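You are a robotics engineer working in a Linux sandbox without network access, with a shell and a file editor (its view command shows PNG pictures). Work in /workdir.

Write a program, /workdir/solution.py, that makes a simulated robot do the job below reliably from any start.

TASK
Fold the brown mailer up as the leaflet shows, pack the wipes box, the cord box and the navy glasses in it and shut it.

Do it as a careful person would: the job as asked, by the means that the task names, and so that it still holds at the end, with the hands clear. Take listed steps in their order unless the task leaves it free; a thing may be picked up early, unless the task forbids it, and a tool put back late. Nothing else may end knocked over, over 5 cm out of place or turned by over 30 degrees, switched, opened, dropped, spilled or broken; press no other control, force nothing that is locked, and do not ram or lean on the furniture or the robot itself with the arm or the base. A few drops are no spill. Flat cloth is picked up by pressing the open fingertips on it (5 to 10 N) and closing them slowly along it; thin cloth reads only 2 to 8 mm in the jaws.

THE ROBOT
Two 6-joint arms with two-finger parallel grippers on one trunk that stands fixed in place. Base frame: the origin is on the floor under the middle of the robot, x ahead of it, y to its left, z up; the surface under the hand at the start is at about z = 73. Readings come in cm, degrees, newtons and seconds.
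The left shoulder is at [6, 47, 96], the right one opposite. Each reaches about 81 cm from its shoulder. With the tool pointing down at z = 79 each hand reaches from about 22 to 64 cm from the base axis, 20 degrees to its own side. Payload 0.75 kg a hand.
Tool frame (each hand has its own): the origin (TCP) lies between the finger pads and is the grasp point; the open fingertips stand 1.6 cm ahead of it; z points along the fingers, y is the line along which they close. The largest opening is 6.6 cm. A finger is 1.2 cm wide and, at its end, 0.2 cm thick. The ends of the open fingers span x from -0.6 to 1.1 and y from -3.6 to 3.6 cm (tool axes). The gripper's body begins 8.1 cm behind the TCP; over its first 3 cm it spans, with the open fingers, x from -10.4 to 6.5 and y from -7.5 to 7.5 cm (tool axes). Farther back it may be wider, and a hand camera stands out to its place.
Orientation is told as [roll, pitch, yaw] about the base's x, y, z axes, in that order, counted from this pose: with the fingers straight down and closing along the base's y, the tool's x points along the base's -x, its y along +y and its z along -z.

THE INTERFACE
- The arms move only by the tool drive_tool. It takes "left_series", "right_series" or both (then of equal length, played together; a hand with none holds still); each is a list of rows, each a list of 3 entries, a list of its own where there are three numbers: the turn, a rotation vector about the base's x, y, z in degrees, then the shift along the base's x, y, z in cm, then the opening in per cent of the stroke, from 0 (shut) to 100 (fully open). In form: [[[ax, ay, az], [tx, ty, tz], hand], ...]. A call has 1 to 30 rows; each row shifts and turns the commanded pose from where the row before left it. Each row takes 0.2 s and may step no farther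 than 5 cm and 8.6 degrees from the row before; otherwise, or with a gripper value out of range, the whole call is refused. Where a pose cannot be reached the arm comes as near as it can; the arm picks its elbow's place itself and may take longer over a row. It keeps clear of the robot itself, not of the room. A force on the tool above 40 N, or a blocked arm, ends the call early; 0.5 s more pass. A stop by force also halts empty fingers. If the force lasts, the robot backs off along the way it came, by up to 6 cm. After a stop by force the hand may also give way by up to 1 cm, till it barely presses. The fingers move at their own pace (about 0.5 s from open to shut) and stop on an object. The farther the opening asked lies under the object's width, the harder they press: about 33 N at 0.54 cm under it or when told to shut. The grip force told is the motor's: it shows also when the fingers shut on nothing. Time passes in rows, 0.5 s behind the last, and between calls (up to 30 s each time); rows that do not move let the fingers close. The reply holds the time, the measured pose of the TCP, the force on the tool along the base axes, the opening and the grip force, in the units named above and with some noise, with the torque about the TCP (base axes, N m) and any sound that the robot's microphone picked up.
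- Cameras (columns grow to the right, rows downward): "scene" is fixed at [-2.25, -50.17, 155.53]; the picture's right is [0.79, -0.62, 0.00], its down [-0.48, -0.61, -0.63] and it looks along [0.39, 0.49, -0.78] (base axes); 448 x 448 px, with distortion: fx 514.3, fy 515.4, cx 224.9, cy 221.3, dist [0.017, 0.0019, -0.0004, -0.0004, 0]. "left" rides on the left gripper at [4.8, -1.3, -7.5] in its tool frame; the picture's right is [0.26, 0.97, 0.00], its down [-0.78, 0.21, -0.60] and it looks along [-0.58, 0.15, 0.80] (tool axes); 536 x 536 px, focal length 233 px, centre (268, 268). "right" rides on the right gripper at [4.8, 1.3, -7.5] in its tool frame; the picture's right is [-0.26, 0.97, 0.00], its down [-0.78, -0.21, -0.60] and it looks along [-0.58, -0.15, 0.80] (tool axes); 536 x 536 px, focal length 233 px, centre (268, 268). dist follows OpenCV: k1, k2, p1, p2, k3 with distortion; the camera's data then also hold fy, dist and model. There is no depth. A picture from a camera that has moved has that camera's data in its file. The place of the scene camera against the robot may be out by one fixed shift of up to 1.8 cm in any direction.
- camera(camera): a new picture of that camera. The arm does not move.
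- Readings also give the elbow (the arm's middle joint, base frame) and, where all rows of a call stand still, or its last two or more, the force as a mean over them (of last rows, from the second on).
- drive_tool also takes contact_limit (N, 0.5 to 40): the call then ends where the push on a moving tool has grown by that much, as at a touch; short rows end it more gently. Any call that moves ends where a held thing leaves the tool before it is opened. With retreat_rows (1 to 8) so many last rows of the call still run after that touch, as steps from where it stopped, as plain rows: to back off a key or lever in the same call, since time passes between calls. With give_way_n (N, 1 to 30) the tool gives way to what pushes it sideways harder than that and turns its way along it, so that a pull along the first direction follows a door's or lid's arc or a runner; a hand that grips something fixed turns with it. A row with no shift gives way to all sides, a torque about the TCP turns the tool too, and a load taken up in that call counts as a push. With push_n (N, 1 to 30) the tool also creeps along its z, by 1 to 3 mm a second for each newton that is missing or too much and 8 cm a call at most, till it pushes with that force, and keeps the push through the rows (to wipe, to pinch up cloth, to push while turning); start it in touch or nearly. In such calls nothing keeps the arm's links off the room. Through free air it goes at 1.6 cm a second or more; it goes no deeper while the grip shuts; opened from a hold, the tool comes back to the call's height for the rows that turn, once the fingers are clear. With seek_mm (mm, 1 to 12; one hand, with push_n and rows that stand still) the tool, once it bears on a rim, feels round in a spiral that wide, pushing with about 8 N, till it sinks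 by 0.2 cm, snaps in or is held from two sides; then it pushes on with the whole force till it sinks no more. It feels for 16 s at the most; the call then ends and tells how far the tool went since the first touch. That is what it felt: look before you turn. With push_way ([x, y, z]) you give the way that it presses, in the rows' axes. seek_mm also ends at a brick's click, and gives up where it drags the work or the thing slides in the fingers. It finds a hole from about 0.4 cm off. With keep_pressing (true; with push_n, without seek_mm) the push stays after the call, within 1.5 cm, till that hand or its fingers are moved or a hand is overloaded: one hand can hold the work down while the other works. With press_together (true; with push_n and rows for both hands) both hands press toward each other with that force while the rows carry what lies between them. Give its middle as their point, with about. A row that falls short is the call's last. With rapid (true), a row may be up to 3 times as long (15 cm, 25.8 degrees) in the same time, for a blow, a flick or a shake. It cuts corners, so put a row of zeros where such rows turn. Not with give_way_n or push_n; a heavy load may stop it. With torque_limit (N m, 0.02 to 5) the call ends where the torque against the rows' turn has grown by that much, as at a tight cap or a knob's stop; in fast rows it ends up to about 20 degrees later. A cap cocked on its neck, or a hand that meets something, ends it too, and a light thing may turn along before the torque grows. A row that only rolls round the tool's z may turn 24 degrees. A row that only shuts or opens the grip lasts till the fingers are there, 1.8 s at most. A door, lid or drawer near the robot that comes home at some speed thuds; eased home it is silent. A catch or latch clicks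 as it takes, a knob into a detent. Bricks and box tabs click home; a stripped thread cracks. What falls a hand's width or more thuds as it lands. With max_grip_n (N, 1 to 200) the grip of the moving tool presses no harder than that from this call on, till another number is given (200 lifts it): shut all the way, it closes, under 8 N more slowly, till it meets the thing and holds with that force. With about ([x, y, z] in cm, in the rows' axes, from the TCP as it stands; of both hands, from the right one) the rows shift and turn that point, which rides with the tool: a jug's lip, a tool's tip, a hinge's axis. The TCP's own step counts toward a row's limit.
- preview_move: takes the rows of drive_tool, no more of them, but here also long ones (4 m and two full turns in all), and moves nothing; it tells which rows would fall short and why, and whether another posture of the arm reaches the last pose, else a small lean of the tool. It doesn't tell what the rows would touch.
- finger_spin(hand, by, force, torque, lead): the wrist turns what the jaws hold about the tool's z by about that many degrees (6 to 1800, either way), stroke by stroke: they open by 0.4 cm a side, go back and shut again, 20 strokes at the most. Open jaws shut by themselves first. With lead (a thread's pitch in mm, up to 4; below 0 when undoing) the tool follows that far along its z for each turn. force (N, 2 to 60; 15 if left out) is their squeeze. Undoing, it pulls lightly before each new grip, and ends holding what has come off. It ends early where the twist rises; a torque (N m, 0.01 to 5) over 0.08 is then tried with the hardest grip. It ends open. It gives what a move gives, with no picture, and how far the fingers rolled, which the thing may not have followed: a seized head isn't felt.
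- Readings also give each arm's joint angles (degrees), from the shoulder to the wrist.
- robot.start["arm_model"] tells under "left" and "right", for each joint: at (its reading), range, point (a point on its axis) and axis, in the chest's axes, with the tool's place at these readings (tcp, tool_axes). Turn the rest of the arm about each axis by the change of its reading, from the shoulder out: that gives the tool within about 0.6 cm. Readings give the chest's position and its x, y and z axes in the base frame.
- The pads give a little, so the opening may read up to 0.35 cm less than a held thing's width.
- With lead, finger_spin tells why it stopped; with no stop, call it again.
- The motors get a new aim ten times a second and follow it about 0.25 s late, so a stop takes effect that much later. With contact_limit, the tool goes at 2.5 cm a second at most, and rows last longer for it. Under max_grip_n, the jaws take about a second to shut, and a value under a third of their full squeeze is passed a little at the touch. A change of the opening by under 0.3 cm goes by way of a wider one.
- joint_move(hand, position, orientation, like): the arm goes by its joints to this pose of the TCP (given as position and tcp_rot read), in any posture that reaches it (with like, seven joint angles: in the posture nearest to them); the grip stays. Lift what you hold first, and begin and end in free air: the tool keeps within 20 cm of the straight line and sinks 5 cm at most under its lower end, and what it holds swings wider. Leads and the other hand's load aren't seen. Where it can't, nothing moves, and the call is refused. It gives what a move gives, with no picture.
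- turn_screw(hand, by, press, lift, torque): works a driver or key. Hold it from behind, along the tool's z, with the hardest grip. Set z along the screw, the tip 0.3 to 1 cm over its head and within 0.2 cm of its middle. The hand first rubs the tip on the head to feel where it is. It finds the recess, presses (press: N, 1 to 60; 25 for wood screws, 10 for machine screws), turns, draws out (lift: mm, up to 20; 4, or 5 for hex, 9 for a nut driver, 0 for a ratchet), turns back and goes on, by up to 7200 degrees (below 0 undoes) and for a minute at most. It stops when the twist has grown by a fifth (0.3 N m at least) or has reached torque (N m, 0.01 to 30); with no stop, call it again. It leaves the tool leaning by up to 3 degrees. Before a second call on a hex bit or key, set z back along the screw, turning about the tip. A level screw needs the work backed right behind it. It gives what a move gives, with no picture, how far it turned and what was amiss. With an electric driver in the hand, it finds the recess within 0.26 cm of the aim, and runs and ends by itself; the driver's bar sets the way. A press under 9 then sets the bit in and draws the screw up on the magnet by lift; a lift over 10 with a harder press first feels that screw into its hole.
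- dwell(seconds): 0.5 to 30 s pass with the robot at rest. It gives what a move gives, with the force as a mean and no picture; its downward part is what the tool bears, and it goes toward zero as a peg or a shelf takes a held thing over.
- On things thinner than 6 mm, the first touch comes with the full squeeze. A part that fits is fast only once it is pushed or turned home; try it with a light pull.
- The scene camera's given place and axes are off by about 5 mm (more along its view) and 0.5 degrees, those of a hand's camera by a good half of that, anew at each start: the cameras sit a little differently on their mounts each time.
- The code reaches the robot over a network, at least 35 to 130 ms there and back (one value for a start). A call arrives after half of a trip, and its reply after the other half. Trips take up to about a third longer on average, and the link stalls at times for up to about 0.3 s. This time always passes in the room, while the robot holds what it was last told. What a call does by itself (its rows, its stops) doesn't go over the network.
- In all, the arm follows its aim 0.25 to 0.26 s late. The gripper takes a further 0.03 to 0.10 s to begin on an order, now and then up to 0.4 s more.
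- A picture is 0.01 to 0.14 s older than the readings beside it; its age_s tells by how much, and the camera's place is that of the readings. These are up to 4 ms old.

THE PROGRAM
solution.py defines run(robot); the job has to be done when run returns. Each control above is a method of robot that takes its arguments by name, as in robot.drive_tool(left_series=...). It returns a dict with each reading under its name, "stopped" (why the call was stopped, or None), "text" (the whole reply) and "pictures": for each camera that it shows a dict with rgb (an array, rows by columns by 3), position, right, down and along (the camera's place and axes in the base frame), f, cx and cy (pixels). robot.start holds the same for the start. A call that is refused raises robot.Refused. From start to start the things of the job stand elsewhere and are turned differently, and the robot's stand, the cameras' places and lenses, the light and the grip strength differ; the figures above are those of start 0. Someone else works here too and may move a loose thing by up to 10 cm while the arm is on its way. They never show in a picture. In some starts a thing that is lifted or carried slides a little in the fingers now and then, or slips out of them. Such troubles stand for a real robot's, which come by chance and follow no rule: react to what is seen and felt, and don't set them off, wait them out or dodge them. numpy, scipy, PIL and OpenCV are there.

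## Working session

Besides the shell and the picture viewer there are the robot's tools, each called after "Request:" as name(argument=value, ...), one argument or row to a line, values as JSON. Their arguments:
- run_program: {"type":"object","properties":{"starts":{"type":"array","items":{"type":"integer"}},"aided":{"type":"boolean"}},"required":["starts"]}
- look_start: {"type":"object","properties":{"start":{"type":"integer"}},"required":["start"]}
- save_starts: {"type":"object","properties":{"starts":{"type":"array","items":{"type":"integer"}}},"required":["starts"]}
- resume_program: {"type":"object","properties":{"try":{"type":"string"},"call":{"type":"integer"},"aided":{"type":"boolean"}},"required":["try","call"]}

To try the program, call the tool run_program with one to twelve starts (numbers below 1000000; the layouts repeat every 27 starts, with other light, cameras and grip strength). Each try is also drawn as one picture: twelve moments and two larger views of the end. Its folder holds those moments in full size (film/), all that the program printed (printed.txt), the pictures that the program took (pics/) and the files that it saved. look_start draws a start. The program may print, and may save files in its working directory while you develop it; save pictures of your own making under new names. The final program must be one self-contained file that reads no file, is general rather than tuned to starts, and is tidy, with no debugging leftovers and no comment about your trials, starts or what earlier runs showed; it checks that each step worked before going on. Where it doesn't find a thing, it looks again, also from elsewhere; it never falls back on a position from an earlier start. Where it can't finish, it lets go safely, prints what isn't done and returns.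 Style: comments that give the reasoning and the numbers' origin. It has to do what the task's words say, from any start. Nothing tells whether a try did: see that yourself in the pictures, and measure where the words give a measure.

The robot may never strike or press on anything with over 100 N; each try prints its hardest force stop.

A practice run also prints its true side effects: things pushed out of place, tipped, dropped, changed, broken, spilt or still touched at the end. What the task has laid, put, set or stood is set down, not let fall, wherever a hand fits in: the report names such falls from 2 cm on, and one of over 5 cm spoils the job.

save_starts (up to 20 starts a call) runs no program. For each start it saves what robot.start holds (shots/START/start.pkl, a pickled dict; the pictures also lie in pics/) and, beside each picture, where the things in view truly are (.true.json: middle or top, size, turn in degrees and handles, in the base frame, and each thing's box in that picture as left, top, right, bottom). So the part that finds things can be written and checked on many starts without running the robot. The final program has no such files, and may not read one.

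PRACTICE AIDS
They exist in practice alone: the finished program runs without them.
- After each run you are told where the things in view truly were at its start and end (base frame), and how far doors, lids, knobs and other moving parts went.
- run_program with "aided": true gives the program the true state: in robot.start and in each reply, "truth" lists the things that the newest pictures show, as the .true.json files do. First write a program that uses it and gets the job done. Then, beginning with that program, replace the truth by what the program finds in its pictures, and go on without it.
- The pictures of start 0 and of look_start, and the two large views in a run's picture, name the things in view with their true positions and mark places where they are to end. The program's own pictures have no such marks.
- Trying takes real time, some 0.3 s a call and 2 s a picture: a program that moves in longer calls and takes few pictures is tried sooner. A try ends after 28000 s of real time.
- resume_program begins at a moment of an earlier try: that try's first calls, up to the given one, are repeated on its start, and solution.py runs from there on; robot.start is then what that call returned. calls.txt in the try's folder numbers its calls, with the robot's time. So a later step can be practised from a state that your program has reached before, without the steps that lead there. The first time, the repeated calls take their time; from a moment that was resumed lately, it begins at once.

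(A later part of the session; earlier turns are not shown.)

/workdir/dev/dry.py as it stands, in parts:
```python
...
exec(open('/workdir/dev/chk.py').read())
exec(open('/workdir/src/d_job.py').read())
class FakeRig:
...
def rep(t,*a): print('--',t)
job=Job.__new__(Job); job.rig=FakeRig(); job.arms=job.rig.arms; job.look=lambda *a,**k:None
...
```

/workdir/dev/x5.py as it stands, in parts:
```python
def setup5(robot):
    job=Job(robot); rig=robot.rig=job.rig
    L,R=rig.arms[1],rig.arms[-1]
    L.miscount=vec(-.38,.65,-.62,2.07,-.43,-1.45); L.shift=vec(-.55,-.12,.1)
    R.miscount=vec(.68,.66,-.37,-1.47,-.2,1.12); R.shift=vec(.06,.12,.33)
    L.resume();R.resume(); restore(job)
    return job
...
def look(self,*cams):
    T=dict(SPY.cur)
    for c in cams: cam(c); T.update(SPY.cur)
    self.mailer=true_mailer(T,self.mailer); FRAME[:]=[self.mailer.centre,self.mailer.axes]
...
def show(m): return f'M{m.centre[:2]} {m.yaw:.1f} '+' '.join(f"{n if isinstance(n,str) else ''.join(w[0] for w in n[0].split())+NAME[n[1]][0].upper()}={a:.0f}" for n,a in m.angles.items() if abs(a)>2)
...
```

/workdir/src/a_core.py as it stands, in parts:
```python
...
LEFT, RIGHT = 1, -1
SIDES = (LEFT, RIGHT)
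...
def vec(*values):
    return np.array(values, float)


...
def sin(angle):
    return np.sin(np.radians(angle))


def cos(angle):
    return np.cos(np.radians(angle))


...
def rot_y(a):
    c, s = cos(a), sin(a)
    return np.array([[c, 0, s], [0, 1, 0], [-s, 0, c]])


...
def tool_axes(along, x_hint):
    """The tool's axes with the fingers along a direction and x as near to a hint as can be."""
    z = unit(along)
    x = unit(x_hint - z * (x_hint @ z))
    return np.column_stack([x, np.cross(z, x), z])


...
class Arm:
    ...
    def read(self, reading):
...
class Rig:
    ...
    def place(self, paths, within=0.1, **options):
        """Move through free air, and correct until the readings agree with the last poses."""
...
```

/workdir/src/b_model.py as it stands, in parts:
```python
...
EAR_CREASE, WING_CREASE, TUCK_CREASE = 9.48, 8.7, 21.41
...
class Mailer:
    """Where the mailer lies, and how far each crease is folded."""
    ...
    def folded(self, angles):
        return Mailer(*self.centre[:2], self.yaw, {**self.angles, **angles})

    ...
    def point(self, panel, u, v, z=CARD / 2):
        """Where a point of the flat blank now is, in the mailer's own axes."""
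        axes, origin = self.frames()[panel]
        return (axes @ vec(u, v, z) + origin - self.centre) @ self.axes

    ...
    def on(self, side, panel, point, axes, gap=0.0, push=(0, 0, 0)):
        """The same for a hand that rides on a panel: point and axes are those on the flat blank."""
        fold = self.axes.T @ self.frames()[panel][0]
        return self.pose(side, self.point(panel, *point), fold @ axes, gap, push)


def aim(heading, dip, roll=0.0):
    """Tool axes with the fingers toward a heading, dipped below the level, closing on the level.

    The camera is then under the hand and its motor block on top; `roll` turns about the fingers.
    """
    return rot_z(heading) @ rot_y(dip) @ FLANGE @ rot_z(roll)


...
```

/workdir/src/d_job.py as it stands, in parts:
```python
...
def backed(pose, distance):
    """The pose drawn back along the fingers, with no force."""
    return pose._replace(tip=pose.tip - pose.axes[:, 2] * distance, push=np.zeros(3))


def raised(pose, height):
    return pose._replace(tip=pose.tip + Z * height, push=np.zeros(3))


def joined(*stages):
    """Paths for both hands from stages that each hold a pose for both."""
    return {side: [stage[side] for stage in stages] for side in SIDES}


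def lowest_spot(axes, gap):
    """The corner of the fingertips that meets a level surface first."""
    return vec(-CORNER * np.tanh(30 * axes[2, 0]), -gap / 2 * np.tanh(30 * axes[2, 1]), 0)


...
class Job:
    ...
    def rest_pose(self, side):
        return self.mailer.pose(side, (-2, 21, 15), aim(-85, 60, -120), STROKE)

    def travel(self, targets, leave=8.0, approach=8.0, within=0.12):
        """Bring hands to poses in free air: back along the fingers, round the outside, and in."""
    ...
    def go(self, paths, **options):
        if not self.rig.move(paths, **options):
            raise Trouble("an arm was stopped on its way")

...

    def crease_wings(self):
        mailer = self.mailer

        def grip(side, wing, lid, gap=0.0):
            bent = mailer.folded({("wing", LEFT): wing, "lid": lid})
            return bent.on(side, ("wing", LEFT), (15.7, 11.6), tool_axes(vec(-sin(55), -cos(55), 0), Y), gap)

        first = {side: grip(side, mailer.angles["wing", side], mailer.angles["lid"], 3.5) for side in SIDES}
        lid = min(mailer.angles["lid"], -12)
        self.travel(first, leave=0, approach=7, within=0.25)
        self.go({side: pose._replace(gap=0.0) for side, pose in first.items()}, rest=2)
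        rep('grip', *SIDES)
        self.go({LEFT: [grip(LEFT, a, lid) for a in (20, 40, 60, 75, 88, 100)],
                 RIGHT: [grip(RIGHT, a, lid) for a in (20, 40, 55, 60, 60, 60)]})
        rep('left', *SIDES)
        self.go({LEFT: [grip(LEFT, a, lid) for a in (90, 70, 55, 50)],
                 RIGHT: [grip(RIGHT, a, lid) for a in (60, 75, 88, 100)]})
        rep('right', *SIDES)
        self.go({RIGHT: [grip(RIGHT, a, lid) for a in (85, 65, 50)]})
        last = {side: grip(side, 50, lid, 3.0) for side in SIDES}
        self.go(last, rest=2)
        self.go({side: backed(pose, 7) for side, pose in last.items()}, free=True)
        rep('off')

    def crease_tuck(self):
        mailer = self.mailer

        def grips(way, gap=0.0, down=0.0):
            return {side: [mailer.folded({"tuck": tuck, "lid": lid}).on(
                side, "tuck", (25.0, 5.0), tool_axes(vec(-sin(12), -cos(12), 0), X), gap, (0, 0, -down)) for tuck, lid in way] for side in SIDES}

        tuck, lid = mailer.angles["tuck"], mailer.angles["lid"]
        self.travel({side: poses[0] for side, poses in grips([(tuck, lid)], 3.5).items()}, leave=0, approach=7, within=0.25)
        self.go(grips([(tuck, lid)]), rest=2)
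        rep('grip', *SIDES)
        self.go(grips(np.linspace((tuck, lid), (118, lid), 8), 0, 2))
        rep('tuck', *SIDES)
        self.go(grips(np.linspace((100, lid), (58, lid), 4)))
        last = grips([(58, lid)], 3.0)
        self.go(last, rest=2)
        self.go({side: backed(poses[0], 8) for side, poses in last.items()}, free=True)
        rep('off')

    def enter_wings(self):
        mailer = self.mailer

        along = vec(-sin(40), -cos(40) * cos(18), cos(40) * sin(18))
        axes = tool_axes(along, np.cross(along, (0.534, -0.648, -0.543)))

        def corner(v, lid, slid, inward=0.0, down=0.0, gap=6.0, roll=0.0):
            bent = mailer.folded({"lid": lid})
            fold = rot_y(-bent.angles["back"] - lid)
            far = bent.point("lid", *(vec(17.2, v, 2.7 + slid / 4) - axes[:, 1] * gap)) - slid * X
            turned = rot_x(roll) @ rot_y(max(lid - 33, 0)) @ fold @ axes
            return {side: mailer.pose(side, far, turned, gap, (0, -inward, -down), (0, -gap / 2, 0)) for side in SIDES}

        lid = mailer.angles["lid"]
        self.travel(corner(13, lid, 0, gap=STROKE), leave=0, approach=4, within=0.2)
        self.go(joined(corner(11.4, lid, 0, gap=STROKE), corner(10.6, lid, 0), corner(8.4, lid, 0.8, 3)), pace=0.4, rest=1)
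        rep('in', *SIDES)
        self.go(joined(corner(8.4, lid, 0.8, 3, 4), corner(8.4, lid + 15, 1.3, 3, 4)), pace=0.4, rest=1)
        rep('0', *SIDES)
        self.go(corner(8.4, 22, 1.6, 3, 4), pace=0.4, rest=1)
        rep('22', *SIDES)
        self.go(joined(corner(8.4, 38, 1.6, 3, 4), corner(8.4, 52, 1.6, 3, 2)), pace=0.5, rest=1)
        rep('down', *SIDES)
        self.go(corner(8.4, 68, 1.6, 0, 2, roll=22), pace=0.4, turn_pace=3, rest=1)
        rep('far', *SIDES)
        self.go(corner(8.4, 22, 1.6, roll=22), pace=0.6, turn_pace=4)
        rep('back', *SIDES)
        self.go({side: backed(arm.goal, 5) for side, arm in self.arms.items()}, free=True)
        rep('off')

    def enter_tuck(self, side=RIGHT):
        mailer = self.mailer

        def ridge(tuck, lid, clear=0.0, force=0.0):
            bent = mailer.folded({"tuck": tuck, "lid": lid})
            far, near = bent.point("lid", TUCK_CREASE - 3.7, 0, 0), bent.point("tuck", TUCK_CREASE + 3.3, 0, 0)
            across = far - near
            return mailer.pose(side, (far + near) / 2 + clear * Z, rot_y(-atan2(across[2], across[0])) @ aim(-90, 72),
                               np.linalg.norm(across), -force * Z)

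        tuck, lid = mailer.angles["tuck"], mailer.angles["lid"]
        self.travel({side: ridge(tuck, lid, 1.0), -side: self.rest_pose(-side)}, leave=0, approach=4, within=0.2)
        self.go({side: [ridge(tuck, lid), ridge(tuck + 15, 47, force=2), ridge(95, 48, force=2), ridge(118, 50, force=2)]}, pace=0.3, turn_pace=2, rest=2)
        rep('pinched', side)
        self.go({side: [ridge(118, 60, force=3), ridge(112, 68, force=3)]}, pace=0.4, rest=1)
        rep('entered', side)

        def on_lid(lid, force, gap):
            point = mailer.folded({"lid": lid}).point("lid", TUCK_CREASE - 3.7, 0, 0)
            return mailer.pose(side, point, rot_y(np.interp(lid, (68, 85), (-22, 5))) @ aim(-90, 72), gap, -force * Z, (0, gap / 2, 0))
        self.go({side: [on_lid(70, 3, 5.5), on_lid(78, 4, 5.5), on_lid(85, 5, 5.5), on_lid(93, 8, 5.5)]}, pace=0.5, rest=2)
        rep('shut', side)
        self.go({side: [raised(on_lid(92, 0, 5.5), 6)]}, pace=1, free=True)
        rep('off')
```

Request:
resume_program(
  try="058_start5",
  call=335,
  aided=true,
)

```text
start 5: the program ran to its end; ended at 716 s after 36 calls; force stops 0; side effects: none; picture: runs/059_start5/film.png
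truly, at the start (base frame, cm): brown mailer middle [33.8, 1.3, 73.1], turned -87.0 degrees; wipes box middle [56.7, -19.9, 73.8], turned 136.0 degrees; brown mailer inside top [34.2, 1.4, 73.3], turned -87.0 degrees; cord box middle [57.9, 21.3, 73.8], turned 0.0 degrees; navy glasses middle [33.9, -26.8, 74.3], turned -11.0 degrees; brown mailer left outer wall middle [33.1, 14.3, 73.1], turned to -0.0 degrees (shut 90.0, open 0.0); brown mailer left back ear middle [41.3, 13.5, 73.1], turned to 0.0 degrees (shut 90.0, open 0.0); brown mailer left wall top middle [32.9, 17.8, 73.1], turned to -0.0 degrees (shut 90.0, open 0.0); brown mailer back wall middle [42.1, 1.8, 73.1], turned to -0.0 degrees (shut 90.0, open 0.0); brown mailer left front ear middle [25.0, 12.6, 73.1], turned to -0.0 degrees (shut 90.0, open 0.0); brown mailer front wall middle [25.5, 0.9, 73.1], turned to -0.0 degrees (shut 90.0, open 0.0); navy glasses right temple middle [33.5, -25.9, 73.8], turned to 87.6 degrees (shut 88.0, open 0.0); brown mailer left inner wall middle [32.7, 21.2, 73.1], turned to -0.0 degrees (shut 90.0, open 0.0); navy glasses left temple middle [34.5, -26.0, 73.2], turned to 85.0 degrees (shut 85.0, open 0.0); brown mailer left lid wing middle [49.6, 13.2, 73.1], turned to 0.0 degrees (shut 90.0, open 0.0); orange sunglasses middle [39.6, -44.9, 73.9], turned -87.0 degrees
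truly, at the end (base frame, cm): brown mailer middle [27.1, 3.3, 73.1], turned -105.0 degrees; wipes box middle [26.4, 0.2, 74.1], turned 166.0 degrees; brown mailer inside top [27.5, 3.2, 73.3], turned -105.0 degrees; cord box middle [28.3, 6.7, 74.1], turned -14.0 degrees; navy glasses middle [27.6, 3.2, 76.2], turned 73.0 degrees; brown mailer left lid wing middle [31.6, 11.5, 84.2], turned to 80.5 degrees (shut 90.0, open 0.0); brown mailer tuck flap middle [28.8, 2.9, 90.7], turned to 57.6 degrees (shut 90.0, open 0.0); brown mailer right lid wing middle [27.3, -7.4, 84.3], turned to 47.1 degrees (shut 90.0, open 0.0); brown mailer lid middle [31.5, 2.2, 84.4], turned to 3.2 degrees (shut 90.0, open 0.0); brown mailer left wall top middle [29.5, 12.5, 79.5], turned to 77.3 degrees (shut 90.0, open 0.0); brown mailer left inner wall middle [29.4, 12.2, 76.5], turned to 101.9 degrees (shut 90.0, open 0.0); brown mailer left outer wall middle [29.5, 12.8, 76.3], turned to 89.7 degrees (shut 90.0, open 0.0); brown mailer right wall top middle [24.7, -5.9, 79.4], turned to 91.1 degrees (shut 90.0, open 0.0); brown mailer back wall middle [32.0, 2.0, 76.3], turned to 91.2 degrees (shut 90.0, open 0.0); brown mailer right inner wall middle [24.8, -5.5, 76.4], turned to 88.3 degrees (shut 90.0, open 0.0); brown mailer right outer wall middle [24.6, -6.2, 76.3], turned to 89.6 degrees (shut 90.0, open 0.0)
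truly, parts that move: brown mailer left outer wall turns from 90 (shut) to 0 (open) degrees: -0 at the start, -0 to 89.7 on the way, 89.7 at the end; brown mailer left back ear turns from 90 (shut) to 0 (open) degrees: 0 at the start, 0 to 89.5 on the way, 89.5 at the end; brown mailer left wall top turns from 90 (shut) to 0 (open) degrees: -0 at the start, -0 to 77.6 on the way, 77.3 at the end; brown mailer back wall turns from 90 (shut) to 0 (open) degrees: -0 at the start, -0 to 91.2 on the way, 91.2 at the end; brown mailer left front ear turns from 90 (shut) to 0 (open) degrees: -0 at the start, -0 to 89.5 on the way, 89.5 at the end; brown mailer front wall turns from 90 (shut) to 0 (open) degrees: -0 at the start, -0 to 87.6 on the way, 87.6 at the end; navy glasses right temple turns from 88 (shut) to 0 (open) degrees: 87.6 at the start, 87.5 to 87.7 on the way, 87.7 at the end; brown mailer left inner wall turns from 90 (shut) to 0 (open) degrees: -0 at the start, -0 to 101.9 on the way, 101.9 at the end
0.04 11.4 ] e[0.03 0.11 0.14] F[-2. -2. -1.] g0.2 | M[36.4, 1.9, 73.4] 3 t1 lbe=89 liw=102 llw=100 low=90 lwt=78 l=-14 rbe=89 riw=88 rlw=59 row=90 rwt=91 tf=56
352 right: l p[ 4.89 10.62 11.27] e[0.24 0.06 0.1 ] F[ 1. -2. -0.] g0.2 r p[ 3.86 -8.01 11.47] e[-0.2 0.19 0.11] F[-3. -3. -1.] g0.2 | M[36.3, 1.9, 73.4] 3 t1 lbe=89 liw=102 llw=51 low=90 lwt=78 l=-15 rbe=89 riw=88 rlw=98 row=90 rwt=91 tf=56
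355 off: | M[36.3, 2.1, 73.1] 3 t0 lbe=89 liw=102 llw=49 low=90 lwt=78 l=-14 rbe=89 riw=88 rlw=48 row=90 rwt=91 tf=56
358 M[36.27 2.13] 3.1 front=88 back=87 lid=-14 tuck=56 beL=89 feL=89 oL=90 tL=78 iL=102 wL=49 beR=89 feR=89 oR=90 tR=91 iR=88 wR=48: | M[36.3, 2.1, 73.1] 3 t0 lbe=89 liw=102 llw=49 low=90 lwt=78 l=-14 rbe=89 rlw=48 row=90 rwt=91 tf=56
361 in: l p[ 6.14 6.95 13.74] e[ 0.32 0.5 -0.06] F[-4. 6. 1.] g6.1 r p[ 6.98 -7.56 13.89] e[ 1.16 -1.11 0.1 ] F[-2. -7. 0.] g5.9 | M[35.4, 4.4, 73.2] 8 t0 bw=87 lbe=89 llw=149 lwt=78 l=-15 rbe=89 riw=88 rlw=49 row=90 rwt=91 tf=56
362 0: l p[ 2.92 6.42 13.32] e[-0.34 -0.04 -0.52] F[ 3. -2. -1.] g6.05 r p[ 2.76 -6.29 12.99] e[-0.49 0.17 -0.85] F[ 2. 2. -1.] g5.97 | M[33.0, 5.0, 73.2] -5 t1 bw=87 lbe=89 liw=102 llw=142 lwt=78 l=-6 rbe=89 riw=88 rlw=48 rwt=91 tf=56
363 22: l p[ 0.01 6.47 12.76] e[-0.23 0.01 -0.21] F[ 2. -2. 0.] g6.08 r p[-0.28 -6.4 12.31] e[-0.52 0.05 -0.66] F[ 2. 2. -1.] g5.97 | M[31.3, 4.5, 73.1] -12 t0 lbe=90 liw=102 llw=133 low=90 lwt=77 l=8 rbe=89 riw=88 rlw=48 rwt=91 tf=56
364 down: l p[-3.27 6.47 10.39] e[0.02 0.01 0.04] F[ 2. -1. 3.] g6.05 r p[-3.73 -6.31 10.01] e[-0.44 0.15 -0.34] F[1. 0. 2.] g5.97 | M[28.8, 3.9, 73.2] -17 t0 lbe=90 lfe=90 liw=102 llw=121 low=90 lwt=77 l=23 rbe=90 rlw=47 rwt=91 tf=56
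366 far: l p[-4.56 7.41 9.23] e[0.16 0.27 0.04] F[ 1. -1. 1.] g6.03 r p[-4.7 -7.5 8.85] e[ 0.01 -0.36 -0.34] F[ 1. 1. -1.] g5.97 | M[27.1, 3.4, 73.4] -14 t5 lbe=90 lfe=90 liw=102 llw=89 low=90 lwt=77 l=17 rbe=90 riw=88 rlw=47 rwt=91
367 back: l p[ 0.19 7.14 13.86] e[-0.04 0.06 0.02] F[-2. 2. 0.] g6.0 r p[ 0.42 -7.2 13.84] e[ 0.18 -0.12 0. ] F[-2. -2. 0.] g5.97 | M[27.1, 3.3, 73.1] -15 t0 bw=91 lbe=90 liw=102 llw=80 low=90 lwt=77 l=3 rbe=90 rlw=47 rwt=91 tf=58
368 off: | M[27.1, 3.3, 73.1] -15 t0 lbe=90 lfe=90 liw=102 llw=80 low=90 lwt=77 l=3 rbe=90 rlw=47 rwt=91 tf=58
371 M[27.08 3.31] -14.6 front=88 back=91 lid=3 tuck=58 beL=90 feL=90 oL=90 tL=77 iL=102 wL=80 beR=90 feR=89 oR=90 tR=91 iR=88 wR=47: | M[27.1, 3.3, 73.1] -15 t0 bw=91 liw=102 llw=80 low=90 lwt=77 l=3 riw=88 rlw=47 row=90 rwt=91 tf=58
```

```bash
cd /workdir; cat > q <<'E'
#!/bin/bash
./p ${1:-60} | sed -E 's/ (lbe|lfe|rbe|rfe|liw|riw|low|row|lwt|rwt|beL|feL|oL|tL|iL|beR|feR|oR|tR|iR)=[0-9]+//g' | cut -c1-240
E
chmod +x q; ./q | head -22
```

```text
339 grip: l p[ 9.83 4.89 19.32] e[-0.05 -0.11 0.06] F[-1. 1. 0.] g0.2 r p[ 9.93 -5.1 19.17] e[ 0.05 -0.1 -0.08] F[3. 0. 0.] g0.2 | M[35.9, 1.9, 73.3] 4 t1 bw=87 llw=-1 l=-16 
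340 tuck: l p[ 4.96 4.89 15.34] e[-0.18 -0.11 0.04] F[-2. 1. 2.] g0.2 r p[ 5.2 -5.09 15.4 ] e[ 0.05 -0.09 0.11] F[-1. 0. 3.] g0.2 | M[36.1, 1.9, 73.2] 4 t0 llw=-1 l=-12
343 off: | M[36.2, 1.9, 73.1] 4 t0 llw=-1 l=-15 tf=56
346 M[36.2 1.93] 3.7 front=88 back=87 lid=-15 tuck=56: | M[36.2, 1.9, 73.1] 4 t0 llw=-1 l=-15 r
350 grip: l p[ 6.92 11.68 10.49] e[0.1 0.08 0.02] F[ 3. -1. 1.] g0.2 r p[ 6.69 -11.63 10.39] e[-0.08 -0.03 -0.1 ] F[-0. -1. -2.] g0.2 | M[36.2, 1.9, 73.3] 3 t1 l=-15 r
351 left: l p[ 4.18 8.32 11.44] e[0.13 0.12 0.08] F[-0. 2. 1.] g0.2 r p[ 4.41 -10.04 11.4 ] e[0.03 0.11 0.14] F[-2. -2. -1.] g0.2 | M[36.4, 1.9, 73.4] 3 t1 llw=100 l=-14 riw=
352 right: l p[ 4.89 10.62 11.27] e[0.24 0.06 0.1 ] F[ 1. -2. -0.] g0.2 r p[ 3.86 -8.01 11.47] e[-0.2 0.19 0.11] F[-3. -3. -1.] g0.2 | M[36.3, 1.9, 73.4] 3 t1 llw=51 l=-15 ri
355 off: | M[36.3, 2.1, 73.1] 3 t0 llw=49 l=-14 rlw=48 tf=56
358 M[36.27 2.13] 3.1 front=88 back=87 lid=-14 tuck=56 wL=49 wR=48: | M[36.3, 2.1, 73.1] 3 t0 llw=49 l=-14 rl
361 in: l p[ 6.14 6.95 13.74] e[ 0.32 0.5 -0.06] F[-4. 6. 1.] g6.1 r p[ 6.98 -7.56 13.89] e[ 1.16 -1.11 0.1 ] F[-2. -7. 0.] g5.9 | M[35.4, 4.4, 73.2] 8 t0 bw=87 llw=149 l=-15 rlw=49 
362 0: l p[ 2.92 6.42 13.32] e[-0.34 -0.04 -0.52] F[ 3. -2. -1.] g6.05 r p[ 2.76 -6.29 12.99] e[-0.49 0.17 -0.85] F[ 2. 2. -1.] g5.97 | M[33.0, 5.0, 73.2] -5 t1 bw=87 llw=142 l=-6 r
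363 22: l p[ 0.01 6.47 12.76] e[-0.23 0.01 -0.21] F[ 2. -2. 0.] g6.08 r p[-0.28 -6.4 12.31] e[-0.52 0.05 -0.66] F[ 2. 2. -1.] g5.97 | M[31.3, 4.5, 73.1] -12 t0 llw=133 l=8 ri
364 down: l p[-3.27 6.47 10.39] e[0.02 0.01 0.04] F[ 2. -1. 3.] g6.05 r p[-3.73 -6.31 10.01] e[-0.44 0.15 -0.34] F[1. 0. 2.] g5.97 | M[28.8, 3.9, 73.2] -17 t0 llw=121 l=23 rb
366 far: l p[-4.56 7.41 9.23] e[0.16 0.27 0.04] F[ 1. -1. 1.] g6.03 r p[-4.7 -7.5 8.85] e[ 0.01 -0.36 -0.34] F[ 1. 1. -1.] g5.97 | M[27.1, 3.4, 73.4] -14 t5 llw=89 l=17
367 back: l p[ 0.19 7.14 13.86] e[-0.04 0.06 0.02] F[-2. 2. 0.] g6.0 r p[ 0.42 -7.2 13.84] e[ 0.18 -0.12 0. ] F[-2. -2. 0.] g5.97 | M[27.1, 3.3, 73.1] -15 t0 bw=91 llw=80 l=3
368 off: | M[27.1, 3.3, 73.1] -15 t0 llw=80 l=3 rlw=47 tf=58
371 M[27.08 3.31] -14.6 front=88 back=91 lid=3 tuck=58 wL=80 wR=47: | M[27.1, 3.3, 73.1] -15 t0 bw=91 llw=80 l=3 rlw
```

```bash
cd /workdir; cp src/d_job.py dev/d_job_059.bak; python3 - <<'E'
s=open('src/d_job.py').read()
a=s.index('    def crease_wings'); b=s.index('    def crease_tuck')
s=s[:a]+'''    def fold_wings(self):
        mailer = self.mailer

        def pinch(side, wing, gap=0.0):
            return mailer.folded({("wing", LEFT): wing}).on(
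                side, ("wing", LEFT), (15.7, 11.6), tool_axes(vec(-sin(55), -cos(55), 0), Y), gap)

        def clip(side, wing, behind, out=0.0):
            _, v, z = Mailer(0, 0, 0, {("wing", LEFT): wing}).point(("wing", LEFT), 0, WING_CREASE + 3.4, 0)
            return mailer.on(side, "lid", (16.6, v + out + 0.3, (z - behind) / 2), tool_axes(vec(-sin(30), -cos(30), 0), Y), z + behind)

        first = {side: pinch(side, mailer.angles["wing", side], 3.5) for side in SIDES}
        self.travel(first, leave=0, approach=7, within=0.25)
        self.go({side: pose._replace(gap=0.0) for side, pose in first.items()}, rest=2)
        rep('grip', *SIDES)
        self.go({side: [pinch(side, wing) for wing in (20, 40, 60)] for side in SIDES})
        for side in SIDES:
            self.go({side: [pinch(side, wing) for wing in (75, 88, 100, 85, 65, 50)]})
            self.go({side: pinch(side, 50, 3.0)}, rest=2)
            self.go({side: backed(pinch(side, 50, 3.0), 6)}, free=True)
            rep('let go', side)
            self.rig.place({side: [clip(side, 45, 1.5, 4), clip(side, 45, 1.5, 1)]}, within=0.2)
            self.go({side: [clip(side, wing, 1.5) for wing in (50, 70, 90, 105)]}, pace=0.5)
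            rep('105', side)
            self.go({side: [clip(side, wing, 0.0) for wing in (125, 145, 160)]}, pace=0.3)
            rep('160', side)
            self.go({side: clip(side, 172, 0.0)._replace(gap=0.0)}, rest=5, max_grip_n=6)
            rep('clip', side)
        self.go({side: [clip(side, wing, 0.2) for wing in (160, 140, 120)] + [clip(side, 100, 1), clip(side, 90, 1, 6)]
                 for side in SIDES}, pace=0.6, free=True, max_grip_n=200)
        rep('off')

'''+s[b:]
a=s.index('    def enter_wings'); b=s.index('    def enter_tuck')
s=s[:a]+'''    def hold_wall(self, side):
        axes = aim(-90, 50, 180)
        pose = self.mailer.pose(side, (-0.8, 9.5, 6.6), axes, 6.0, spot=lowest_spot(axes, 0))
        self.travel({side: raised(pose, 0.8)}, leave=0, approach=4)
        self.go({side: [pose, pose._replace(push=-15 * Z)]}, pace=0.5)

    def lower_lid(self, side=RIGHT):
        self.hold_wall(-side)
        rep('held', -side)
        mailer = self.mailer

        def behind(lid, clear=0.0):
            heading, dip = (np.interp(lid, (-15, 60), row) for row in ((-127, -105), (35, 58)))
            return mailer.pose(side, mailer.folded({"lid": lid}).point("lid", 19.6, 4.5, -0.3 - clear), aim(heading, dip))

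        lid = mailer.angles["lid"]
        self.travel({side: behind(lid, 1.0)}, leave=0, approach=7, within=0.3)
        self.go({side: [behind(a) for a in np.linspace(lid, 30, 4)]}, pace=0.7)
        rep('30', side)
        self.go({side: [behind(a) for a in (45, 58, 70)]}, pace=0.7)
        rep('70', side)
        self.go({side: [behind(55), behind(40), behind(25, 1)]}, pace=1.5, free=True)
        rep('off')

'''+s[b:]
s=s.replace("self.travel({side: ridge(tuck, lid, 1.0), -side: self.rest_pose(-side)}, leave=0, approach=4, within=0.2)","self.travel({side: ridge(tuck, lid, 1.0)}, leave=3, approach=3, within=0.2)")
a=s.index('def joined'); b=s.index('def lowest_spot'); s=s[:a]+s[b:]
open('src/d_job.py','w').write(s)
E
B="'front':88,'back':87,**EARS(90),**SIDEW(90)"
python3 dev/dry.py "start(Mailer(36,2,3,{$B,'lid':-14,'tuck':54,('wing',1):49,('wing',-1):49})); job.fold_wings()" | sed -E 's/\[r q.*hands/hands/' | cut -c1-200 | sed -n '17,33p'; python3 dev/dry.py "start(Mailer(36,2,3,{$B,'lid':-14,'tuck':54,('wing',1):92,('wing',-1):92})); job.lower_lid()" | cut -c1-220
```

```text
[ 4. 10.8 11.2]: [l q[-42 20 107 -15 30 4]] hands 11.9 rail/rail
[ 2.8 12.9 16.6]: [l q[-40 11 109 -14 38 2]] hands 15.2 rail/rail
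-- let go
[ 5.9 15.8 11.5]: [l q[-15 32 110 -78 63 117]] hands 22.8 tip/rail
[ 6. 12.8 11.5]: [l q[-19 33 107 -80 61 115]] hands 20.2 tip/rail
[ 6. 11.6 11.5]: [l q[-21 33 106 -81 60 114]] hands 19.1 tip/rail
[ 5.7 10.6 11.6]: [l q[-22 33 106 -81 59 114] fin-1/wing=-0.9] hands 18.0 tip/rail
[ 5.7 9.5 11.6]: [l q[-24 34 105 -82 58 113] fin-1/wing=-0.6] hands 17.0 tip/rail
[ 5.7 8.6 11.6]: [l q[-25 34 104 -82 57 112] fin-1/wing=-0.5] hands 16.3 tip/rail
-- 105
[ 5.3 7.5 11.8]: [l q[-27 34 104 -83 56 111] fin-1/wing=-1.1] hands 15.6 tip/rail
[ 5.7 6.6 11.6]: [l q[-27 35 102 -83 56 110] fin+1/lid=0.0 fin-1/wing=-2.3] hands 15.2 tip/fin+1
[ 6.1 6.2 11.5]: [l q[-28 36 100 -83 56 110] fin-1/wing=-2.3] hands 14.9 tip/fin+1
-- 160
[ 6.5 6. 11.4]: [l q[-28 37 99 -83 56 109] fin+1/lid=-2.1 fin-1/wing=-2.6 fin+1/wing=-0.1] hands 14.9 tip/fin+1
-- clip
[ 4.5 -9.2 11.3]: [l q[-28 37 99 -83 56 109] fin+1/lid=-2.1 fin-1/wing=-2.6 fin+1/wing=-0.1] hands 13.4 fin-1/rail
[-3.1 20.9 15. ]: [l q[-28 0 130 -41 39 -36]] [r q[ 31 7 120 39 42 36]] hands 36.6 tip/tip
[-3.1 20.9 15. ]: [l q[-28 0 130 -41 39 -36]] [r q[ 31 7 120 39 42 36]] hands 36.6 tip/tip
[-3.1 21.9 13. ]: [l q[-22 3 134 -55 39 -44]] [r q[ 31 7 120 39 42 36]] hands 38.7 tip/tip
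[-1.4 11.6 10.8]: [l q[-35 17 122 -68 33 -71]] [r q[ 31 7 120 39 42 36]] hands 30.1 tip/tip
[-1.3 9. 7.8]: [l q[-38 24 119 -75 30 -66]] [r q[ 31 7 120 39 42 36]] hands 28.0 cam/tip
[-1.3 9. 7. ]: [l q[-38 25 119 -77 30 -63]] [r q[ 31 7 120 39 42 36]] hands 27.9 cam/tip
[-1.3 9. 7. ]: [l q[-38 25 119 -77 30 -63]] [r q[ 31 7 120 39 42 36]] hands 27.9 cam/tip
-- held
[ -0.9 -21.1 15. ]: [l q[-38 25 119 -77 30 -63]] [r q[ 31 7 120 39 42 36]] hands 27.9 cam/tip
[ -0.9 -21.1 15. ]: [l q[-38 25 119 -77 30 -63]] [r q[ 31 7 120 39 42 36]] hands 27.9 cam/tip
[ -0.8 -22.1 13. ]: [l q[-38 25 119 -77 30 -63]] [r q[ 20 19 116 55 60 -58]] hands 30.2 tip/tip
[13.1 -8.4 17.9]: [l q[-38 25 119 -77 30 -63]] [r q[ 26 72 11 55 105 -92]!!] hands 21.5 cam/tip
[ 9.5 -4. 13.8]: [l q[-38 25 119 -77 30 -63]] [r q[ 32 66 30 54 93 -100]] hands 15.6 fin-1/tip
[ 8.5 -4.1 14.1]: [l q[-38 25 119 -77 30 -63]] [r q[ 32 62 38 54 90 -102] fin+1/lid=-0.7 fin+1/tuck=-0.8] hands 15.3 fin-1/tip
[ 6.5 -4.2 14.6]: [l q[-38 25 119 -77 30 -63]] [r q[ 34 51 56 51 80 -104] fin-1/lid=-1.3 fin+1/lid=-0.4 fin-1/tuck=-2.1 fin+1/tuck=-2.1] hands 14.8 cam/tip
[ 4.4 -4.3 14.5]: [l q[-38 25 119 -77 30 -63]] [r q[ 37 43 68 49 71 -102] fin-1/tuck=-2.7 fin+1/tuck=0.1] hands 14.3 cam/tip
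[ 2.4 -4.4 13.9]: [l q[-38 25 119 -77 30 -63]] [r q[ 39 38 77 46 63 -99] fin-1/tuck=-1.4] hands 14.1 cam/tip
-- 30
[ 0.6 -4.5 12.8]: [l q[-38 25 119 -77 30 -63]] [r q[ 43 34 84 43 56 -93] rail/tuck=0.9] hands 14.1 tip/tip
[-0.7 -4.5 11.5]: [l q[-38 25 119 -77 30 -63]] [r q[ 45 33 88 39 50 -86] rail/tuck=-0.1 fin-1/wing=-0.2] hands 13.3 cam/block
[-1.6 -4.6 10. ]: [l q[-38 25 119 -77 30 -63]] [r q[ 46 33 91 39 47 -87] rail/tuck=-1.6] hands 12.3 cam/block
-- 70
[-0.4 -4.5 11.8]: [l q[-38 25 119 -77 30 -63]] [r q[ 45 33 87 40 51 -88] rail/tuck=0.1 fin-1/wing=-0.1] hands 13.7 cam/block
[ 1.2 -4.4 13.2]: [l q[-38 25 119 -77 30 -63]] [r q[ 42 35 82 44 58 -95] fin-1/tuck=0.1] hands 14.2 tip/tip
[ 4. -4.3 14.5]: [l q[-38 25 119 -77 30 -63]] [r q[ 38 41 72 46 67 -99] fin-1/tuck=-2.6] hands 14.2 cam/tip
-- off
```

```bash
cd /workdir; python3 - <<'E'
s=open('src/d_job.py').read()
s=s.replace("((-127, -105), (35, 58))","((-114, -100), (30, 55))").replace('"lid", 19.6, 4.5, -0.3 - clear','"lid", 19.6, 6.0, -0.3 - clear').replace("behind(lid, 1.0)}, leave=0, approach=7","behind(lid, 1.2)}, leave=0, approach=5")
open('src/d_job.py','w').write(s)
E
B="'front':88,'back':87,**EARS(90),**SIDEW(90)"
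python3 dev/dry.py "start(Mailer(36,2,3,{$B,'lid':-14,'tuck':54,('wing',1):92,('wing',-1):92})); job.lower_lid()" | cut -c1-220 | sed -n '12,14p'; cat > dev/e36.py <<'E'
def main(robot):
    self=job=setup5(robot); job.look()
    for f in job.fold_wings,job.lower_lid:
        f(); job.look('left','right','scene'); rep(show(job.mailer))
        if min(job.mailer.angles['wing',k] for k in SIDES)<84: return
    if job.mailer.angles['lid']>20: job.enter_tuck(); job.look('left','right','scene'); rep(show(job.mailer))
E
./mk e36 59 346
```

```text
[11.7 -9.3 16.3]: [l q[-38 25 119 -77 30 -63]] [r q[ 25 51 60 61 82 -108]] hands 21.6 cam/tip
[ 9.7 -5.5 13.8]: [l q[-38 25 119 -77 30 -63]] [r q[ 29 53 60 62 77 -109]] hands 17.1 fin-1/tip
[ 8.6 -5.6 14.1]: [l q[-38 25 119 -77 30 -63]] [r q[ 30 50 65 63 75 -111] fin+1/lid=-1.1 fin+1/tuck=-0.3 fin+1/wing=-0.0] hands 16.8 fin-1/tip
```

Request:
resume_program(
  try="059_start5",
  call=346,
  aided=true,
)

```text
start 5: the program ran to its end; ended at 773 s after 50 calls; force stops 0; side effects: order box lid is still touched; order box left dust is still touched; order box left roll is still touched; picture: runs/060_start5/film.png
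truly, at the start (base frame, cm): brown mailer middle [33.8, 1.3, 73.1], turned -87.0 degrees; wipes box middle [56.7, -19.9, 73.8], turned 136.0 degrees; brown mailer inside top [34.2, 1.4, 73.3], turned -87.0 degrees; cord box middle [57.9, 21.3, 73.8], turned 0.0 degrees; navy glasses middle [33.9, -26.8, 74.3], turned -11.0 degrees; brown mailer left outer wall middle [33.1, 14.3, 73.1], turned to -0.0 degrees (shut 90.0, open 0.0); brown mailer left back ear middle [41.3, 13.5, 73.1], turned to 0.0 degrees (shut 90.0, open 0.0); brown mailer left wall top middle [32.9, 17.8, 73.1], turned to -0.0 degrees (shut 90.0, open 0.0); brown mailer back wall middle [42.1, 1.8, 73.1], turned to -0.0 degrees (shut 90.0, open 0.0); brown mailer left front ear middle [25.0, 12.6, 73.1], turned to -0.0 degrees (shut 90.0, open 0.0); brown mailer front wall middle [25.5, 0.9, 73.1], turned to -0.0 degrees (shut 90.0, open 0.0); navy glasses right temple middle [33.5, -25.9, 73.8], turned to 87.6 degrees (shut 88.0, open 0.0); brown mailer left inner wall middle [32.7, 21.2, 73.1], turned to -0.0 degrees (shut 90.0, open 0.0); navy glasses left temple middle [34.5, -26.0, 73.2], turned to 85.0 degrees (shut 85.0, open 0.0); brown mailer left lid wing middle [49.6, 13.2, 73.1], turned to 0.0 degrees (shut 90.0, open 0.0); orange sunglasses middle [39.6, -44.9, 73.9], turned -87.0 degrees
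truly, at the end (base frame, cm): brown mailer middle [36.2, 1.1, 73.1], turned -88.0 degrees; cord box middle [36.2, 4.4, 74.1], turned 3.0 degrees; navy glasses middle [36.5, 0.9, 76.2], turned 91.0 degrees; brown mailer left wall top middle [35.8, 10.6, 79.4], turned to 95.1 degrees (shut 90.0, open 0.0); brown mailer left lid wing middle [35.8, 9.1, 81.3], turned to 107.4 degrees (shut 90.0, open 0.0); brown mailer tuck flap middle [31.4, 0.9, 85.4], turned to 63.2 degrees (shut 90.0, open 0.0); brown mailer left outer wall middle [35.8, 10.9, 76.3], turned to 89.6 degrees (shut 90.0, open 0.0); brown mailer left inner wall middle [35.8, 10.3, 76.3], turned to 85.2 degrees (shut 90.0, open 0.0); brown mailer lid middle [37.6, 1.1, 82.9], turned to 45.5 degrees (shut 90.0, open 0.0); brown mailer front wall middle [30.9, 0.9, 76.3], turned to 87.3 degrees (shut 90.0, open 0.0); brown mailer back wall middle [41.3, 1.3, 76.3], turned to 90.9 degrees (shut 90.0, open 0.0); sun stick middle [31.3, -41.5, 74.2], turned -94.0 degrees; leaflet middle [79.8, 4.0, 86.3], turned -94.0 degrees
truly, parts that move: brown mailer left outer wall turns from 90 (shut) to 0 (open) degrees: -0 at the start, -0 to 90.3 on the way, 89.6 at the end; brown mailer left back ear turns from 90 (shut) to 0 (open) degrees: 0 at the start, 0 to 89.8 on the way, 89.5 at the end; brown mailer left wall top turns from 90 (shut) to 0 (open) degrees: -0 at the start, -0 to 95.4 on the way, 95.1 at the end; brown mailer back wall turns from 90 (shut) to 0 (open) degrees: -0 at the start, -0 to 91.2 on the way, 90.9 at the end; brown mailer left front ear turns from 90 (shut) to 0 (open) degrees: -0 at the start, -0 to 89.8 on the way, 89.5 at the end; brown mailer front wall turns from 90 (shut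) to 0 (open) degrees: -0 at the start, -0 to 87.5 on the way, 87.3 at the end; navy glasses right temple turns from 88 (shut) to 0 (open) degrees: 87.6 at the start, 87.6 to 87.6 on the way, 87.6 at the end; brown mailer left inner wall turns from 90 (shut) to 0 (open) degrees: -0 at the start, -0 to 101.7 on the way, 85.2 at the end
 0.31 -0.35 -0.1 ] F[-2. -3. 0.] g5.0 | M[36.3, 1.2, 73.2] 4 t0 lbe=89 liw=102 llw=172 lwt=78 l=-15 rbe=89 riw=88 rlw=108 row=90 rwt=91 tf=56
366 160: r p[ 6.94 -6.23 11.49] e[ 0.45 -0.38 -0.03] F[-2. -2. 0.] g1.73 | M[36.4, 1.2, 73.2] 5 t0 bw=87 lbe=89 liw=102 llw=172 lwt=78 l=-16 rbe=89 riw=88 rlw=159 rwt=91 tf=56
367 clip: r p[ 7.1 -5.88 11.38] e[ 0.28 -0.23 -0.04] F[-2. -3. 1.] g0.7 | M[36.3, 1.2, 73.2] 4 t0 bw=87 lbe=89 liw=102 llw=172 lwt=78 l=-16 rbe=89 riw=88 rlw=172 rwt=91 tf=56
368 off: | M[36.4, 1.2, 73.1] 4 t0 lbe=89 liw=102 llw=104 low=90 lwt=78 rbe=89 rfe=89 riw=88 rlw=92 row=90 rwt=91
371 M[36.4 1.2] 3.7 front=88 back=87 lid=-17 tuck=56 beL=89 feL=89 oL=90 tL=78 iL=102 wL=104 beR=89 feR=89 oR=90 tR=91 iR=88 wR=92: | M[36.4, 1.2, 73.1] 4 t0 lbe=89 lfe=89 liw=102 llw=104 low=90 lwt=78 rbe=89 rfe=89 riw=88 rlw=92 row=90 rwt=91
376 held: l p[-0.92 8.92 6.77] e[-0.12 -0.16 -0.18] F[-2. 0. 13.] g6.0 | M[36.4, 1.2, 73.1] 4 t0 fw=88 lbe=90 lfe=90 liw=99 llw=104 low=90 lwt=80 rbe=89 rlw=92 rwt=91
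380 30: r p[ 2.61 -6.32 13.91] e[ 0.43 -0.32 0. ] F[ 4. 2. -1.] g0.0 | M[36.3, 1.1, 73.1] 3 t0 fw=88 lbe=90 lfe=90 liw=95 llw=104 low=90 lwt=84 l=19 rlw=92 rwt=91 tf=56
381 70: r p[-1.13 -6.11 10.65] e[ 0.72 -0.11 0.61] F[ 1. -1. 6.] g0.0 | M[36.3, 1.1, 73.1] 3 t0 lbe=90 lfe=90 liw=86 llw=128 low=90 lwt=95 l=59 riw=89 rlw=92 row=90 rwt=91 tf=56
382 off: | M[36.3, 1.1, 73.1] 3 t0 fw=88 lbe=90 lfe=90 liw=86 llw=103 low=90 lwt=95 l=28 rlw=92 rwt=91 tf=56
385 M[36.28 1.12] 3.0 front=88 back=91 lid=28 tuck=56 beL=90 feL=90 oL=90 tL=95 iL=86 wL=103 beR=89 feR=89 oR=90 tR=91 iR=88 wR=92: | M[36.3, 1.1, 73.1] 3 t0 bw=91 fw=88 liw=86 llw=103 low=90 lwt=95 l=28 rlw=92 rwt=91 tf=56
390 pinched: r p[-2.26 0.34 10.2 ] e[-0.63 0.34 0.22] F[-1. 2. 2.] g3.88 | M[36.3, 1.1, 73.1] 3 t0 bw=91 fw=88 liw=86 llw=118 low=90 lwt=95 l=54 rlw=92 rwt=90 tf=107
391 entered: r p[-2.41 0.29 8.38] e[0.16 0.29 0.63] F[1. 1. 6.] g4.3 | M[36.3, 1.1, 73.1] 3 t0 bw=91 fw=88 liw=85 llw=137 low=90 lwt=95 l=64 rlw=92 rwt=90 tf=114
392 shut: r p[-2.24 0.15 9.07] e[1.73 0.15 2.69] F[-1. -7. 26.] g5.42 | M[36.3, 1.1, 73.1] 3 t0 bw=90 fw=87 liw=85 llw=138 low=90 lwt=95 l=66 rlw=92 rwt=90 tf=103
393 off: | M[36.2, 1.1, 73.1] 2 t0 bw=91 fw=87 liw=85 llw=108 low=90 lwt=95 l=46 rlw=92 rwt=90 tf=63
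396 M[36.21 1.09] 2.2 front=87 back=91 lid=46 tuck=63 beL=90 feL=90 oL=90 tL=95 iL=85 wL=107 beR=89 feR=89 oR=90 tR=90 iR=88 wR=92: | M[36.2, 1.1, 73.1] 2 t0 bw=91 fw=87 liw=85 llw=107 low=90 lwt=95 l=46 tf=63
```

```bash
cd /workdir; ./q | head -24
```

```text
350 grip: l p[ 6.93 11.63 10.51] e[0.1 0.03 0.03] F[1. 1. 2.] g0.2 r p[ 6.71 -11.5 10.41] e[-0.06 0.1 -0.08] F[ 0. -0. -0.] g0.2 | M[36.2, 2.0, 73.2] 3 t0 llw=-1 l=-15
354 let go: l p[ 3.89 12.74 16.55] e[0. 0. 0.] F[ 2. -1. 0.] g3.0 | M[36.2, 2.0, 73.2] 2 t1 bw=87 llw=47 l=-14 rlw=57 tf=56
358 105: l p[ 6.57 8.41 11.76] e[0.32 0.15 0.16] F[-1. 2. 0.] g4.97 | M[36.3, 1.9, 73.3] 2 t1 llw=100 l=-14 rlw=57 tf=56
359 160: l p[ 6.95 6.18 11.65] e[0.45 0.32 0.13] F[-1. 3. 0.] g1.8 | M[36.6, 1.7, 73.3] 1 t1 llw=149 l=-14 rlw=58 tf=56
360 clip: l p[ 7.12 5.86 11.58] e[0.3 0.2 0.16] F[-2. 4. 0.] g0.6 | M[36.5, 1.6, 73.2] 3 t1 llw=172 l=-15 rlw=59 tf=56
363 let go: r p[ 3.63 -12.77 16.65] e[0. 0. 0.] F[ 1. 1. -0.] g3.0 | M[36.4, 1.2, 73.2] 4 t0 bw=87 llw=172 l=-14 rlw=47 tf=56
365 105: r p[ 6.56 -8.61 11.5 ] e[ 0.31 -0.35 -0.1 ] F[-2. -3. 0.] g5.0 | M[36.3, 1.2, 73.2] 4 t0 llw=172 l=-15 rlw=108 tf=56
366 160: r p[ 6.94 -6.23 11.49] e[ 0.45 -0.38 -0.03] F[-2. -2. 0.] g1.73 | M[36.4, 1.2, 73.2] 5 t0 bw=87 llw=172 l=-16 rlw=159 tf=56
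367 clip: r p[ 7.1 -5.88 11.38] e[ 0.28 -0.23 -0.04] F[-2. -3. 1.] g0.7 | M[36.3, 1.2, 73.2] 4 t0 bw=87 llw=172 l=-16 rlw=172 tf=56
368 off: | M[36.4, 1.2, 73.1] 4 t0 llw=104 rlw=92
371 M[36.4 1.2] 3.7 front=88 back=87 lid=-17 tuck=56 wL=104 wR=92: | M[36.4, 1.2, 73.1] 4 t0 llw=104 r
376 held: l p[-0.92 8.92 6.77] e[-0.12 -0.16 -0.18] F[-2. 0. 13.] g6.0 | M[36.4, 1.2, 73.1] 4 t0 fw=88 llw=104 rlw=92
380 30: r p[ 2.61 -6.32 13.91] e[ 0.43 -0.32 0. ] F[ 4. 2. -1.] g0.0 | M[36.3, 1.1, 73.1] 3 t0 fw=88 llw=104 l=19 rlw=92 tf=56
381 70: r p[-1.13 -6.11 10.65] e[ 0.72 -0.11 0.61] F[ 1. -1. 6.] g0.0 | M[36.3, 1.1, 73.1] 3 t0 llw=128 l=59 rlw=92 tf=56
382 off: | M[36.3, 1.1, 73.1] 3 t0 fw=88 llw=103 l=28 rlw=92 tf=56
385 M[36.28 1.12] 3.0 front=88 back=91 lid=28 tuck=56 wL=103 wR=92: | M[36.3, 1.1, 73.1] 3 t0 bw=91 fw=88 llw=103 l=28 rlw=92
390 pinched: r p[-2.26 0.34 10.2 ] e[-0.63 0.34 0.22] F[-1. 2. 2.] g3.88 | M[36.3, 1.1, 73.1] 3 t0 bw=91 fw=88 llw=118 l=54 rlw=92 tf=107
391 entered: r p[-2.41 0.29 8.38] e[0.16 0.29 0.63] F[1. 1. 6.] g4.3 | M[36.3, 1.1, 73.1] 3 t0 bw=91 fw=88 llw=137 l=64 rlw=92 tf=114
392 shut: r p[-2.24 0.15 9.07] e[1.73 0.15 2.69] F[-1. -7. 26.] g5.42 | M[36.3, 1.1, 73.1] 3 t0 bw=90 fw=87 llw=138 l=66 rlw=92 tf=103
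393 off: | M[36.2, 1.1, 73.1] 2 t0 bw=91 fw=87 llw=108 l=46 rlw=92 tf=63
396 M[36.21 1.09] 2.2 front=87 back=91 lid=46 tuck=63 wL=107 wR=92: | M[36.2, 1.1, 73.1] 2 t0 bw=91 fw=87 llw=107 l=46 tf=63
```

```bash
cd /workdir; cp src/d_job.py dev/d_job_060.bak; python3 - <<'E'
s=open('src/d_job.py').read()
s=s.replace('''            self.go({side: [clip(side, wing, 0.0) for wing in (125, 145, 160)]}, pace=0.3)
            rep('160', side)
            self.go({side: clip(side, 172, 0.0)._replace(gap=0.0)}, rest=5, max_grip_n=6)
            rep('clip', side)
''','''            self.go({side: [clip(side, wing, 0.0) for wing in (125, 145, 160, 169)]}, pace=0.3, rest=2)
            rep('169', side)
        start = mailer.angles["lid"]
        self.go({side: [clip(side, 169, 0.0, lid=lid)._replace(push=-2 * Z) for lid in np.linspace(start, 58, 7)] for side in SIDES}, turn_pace=5)
        rep('lid', *SIDES)
        self.go({side: [clip(side, 169, 0.0, lid=lid) for lid in (46, 34, 22)] for side in SIDES}, turn_pace=5)
        mailer = mailer.folded({"lid": 22})
        self.go({side: clip(side, 169, 0.0)._replace(gap=0.0) for side in SIDES}, rest=5, max_grip_n=6)
        rep('clip', *SIDES)
''')
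s=s.replace('''        def clip(side, wing, behind, out=0.0):''','''        def clip(side, wing, behind, out=0.0, lid=None):''')
s=s.replace('''            return mailer.on(side, "lid", (16.6,''','''            return (mailer if lid is None else mailer.folded({"lid": lid})).on(side, "lid", (16.6,''')
s=s.replace("pace=0.6, free=True, max_grip_n=200)","pace=0.6, free=True)")
a=s.index('    def hold_wall'); b=s.index('    def enter_tuck'); s=s[:a]+s[b:]
s=s.replace("self.travel({side: ridge(tuck, lid, 1.0)}, leave=3, approach=3, within=0.2)","self.travel({side: ridge(tuck, lid, 1.0), -side: self.rest_pose(-side)}, leave=0, approach=3, within=0.2)")
s=s.replace("pace=0.3, turn_pace=2, rest=2)\n        rep('pinched'","pace=0.3, turn_pace=2, rest=2, max_grip_n=200)\n        rep('pinched'")
s=s.replace("ridge(112, 68, force=3)","ridge(116, 66, force=3)")
s=s.replace("rot_y(np.interp(lid, (68, 85), (-22, 5)))","rot_y(np.interp(lid, (68, 85), (0, 12)))")
s=s.replace("[on_lid(70, 3, 5.5), on_lid(78, 4, 5.5), on_lid(85, 5, 5.5), on_lid(93, 8, 5.5)]","[on_lid(68, 3, 5.5), on_lid(78, 4, 5.5), on_lid(85, 5, 5.5), on_lid(92, 8, 5.5)]")
open('src/d_job.py','w').write(s)
E
B="'front':88,'back':87,**EARS(90),**SIDEW(90)"
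python3 dev/dry.py "start(Mailer(36,2,3,{$B,'lid':-14,'tuck':54,('wing',1):49,('wing',-1):49})); job.fold_wings()" | sed -E 's/ fin[-+]1\/(lid|wing)=[-0-9.]+//g' | cut -c1-200 | tail -17; sed -i 's/job.fold_wings,job.lower_lid:/job.fold_wings,:/; s/>20:/>10:/' dev/e36.py; ./mk e36 59 346
```

```text
[ 4.2 5.9 11.5]: [l q[ -33 29 114 -102 43 146]] [r q[ 36 35 102 93 44 -137]] hands 10.8 tip/tip
[ 3.2 5.9 11.2]: [l q[ -36 28 120 -118 41 169]] [r q[ 38 33 109 108 40 -160]] hands 10.8 tip/tip
[ 2.2 5.8 10.7]: [l q[ -39 28 125 -136 43 -166]] [r q[ 41 32 115 126 41 174]!!] hands 10.8 tip/tip
[ 1.4 5.8 10. ]: [l q[ -42 30 128 -151 49 -144]] [r q[ 44 34 119 142 46 150]] hands 10.8 tip/tip
[0.8 5.7 9.1]: [l q[ -45 35 130 -161 59 -126]] [r q[ 46 37 121 154 54 131]] hands 10.8 tip/tip
-- lid
[ 1.4 5.8 10. ]: [l q[ -42 30 128 -151 49 -144]] [r q[ 44 34 119 142 46 150]] hands 10.8 tip/tip
[ 2.2 5.8 10.7]: [l q[ -39 28 125 -136 43 -166]] [r q[ 41 32 115 126 41 174]!!] hands 10.8 tip/tip
[ 3.2 5.9 11.2]: [l q[ -36 28 120 -118 41 169]] [r q[ 38 33 109 108 40 -160]] hands 10.8 tip/tip
[ 3.2 5.9 11.2]: [l q[ -36 28 120 -118 41 169]] [r q[ 38 33 109 108 40 -160]] hands 10.8 tip/tip
-- clip
[ 3. 6. 11.2]: [l q[ -36 28 120 -119 41 170]] [r q[ 38 33 110 109 40 -160]] hands 11.2 tip/tip
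[ 2.5 6.6 11. ]: [l q[ -35 27 122 -120 42 171]] [r q[ 38 32 111 110 41 -162]] hands 12.4 tip/tip
[ 2.1 7.6 10.9]: [l q[ -34 27 124 -120 43 173]] [r q[ 37 31 113 110 42 -164]] hands 14.3 tip/tip
[ 2.3 8.7 10.9]: [l q[ -33 26 125 -118 44 173]] [r q[ 35 31 114 109 43 -164]] hands 16.6 tip/tip
[ 1.9 15.3 10.9]: [l q[ -22 23 132 -111 50 175]!!] [r q[ 26 27 122 104 49 -167]] hands 29.7 tip/tip
-- off
```

```bash
cd /workdir; sed -i 's/tool_axes(vec(-sin(30), -cos(30), 0), Y)/tool_axes(vec(-sin(30), -cos(30), 0), X)/' src/d_job.py; B="'front':88,'back':87,**EARS(90),**SIDEW(90)"
./d "start(Mailer(36,2,3,{$B,'lid':-14,'tuck':54,('wing',1):49,('wing',-1):49})); job.fold_wings()" | sed -E 's/ fin[-+]1\/(lid|wing)=[-0-9.]+//g' | grep -v '\]$' | cut -c1-200; ./mk e36 59 346
```

```text
-- grip
[ 3.6 8.4 11.3] rail/tuck=0.3
-- let go
-- 105
-- 169
[ 4.4 -8. 11.3] rail/tuck=0.3
-- let go
-- 105
-- 169
-- lid
-- clip
-- off
```

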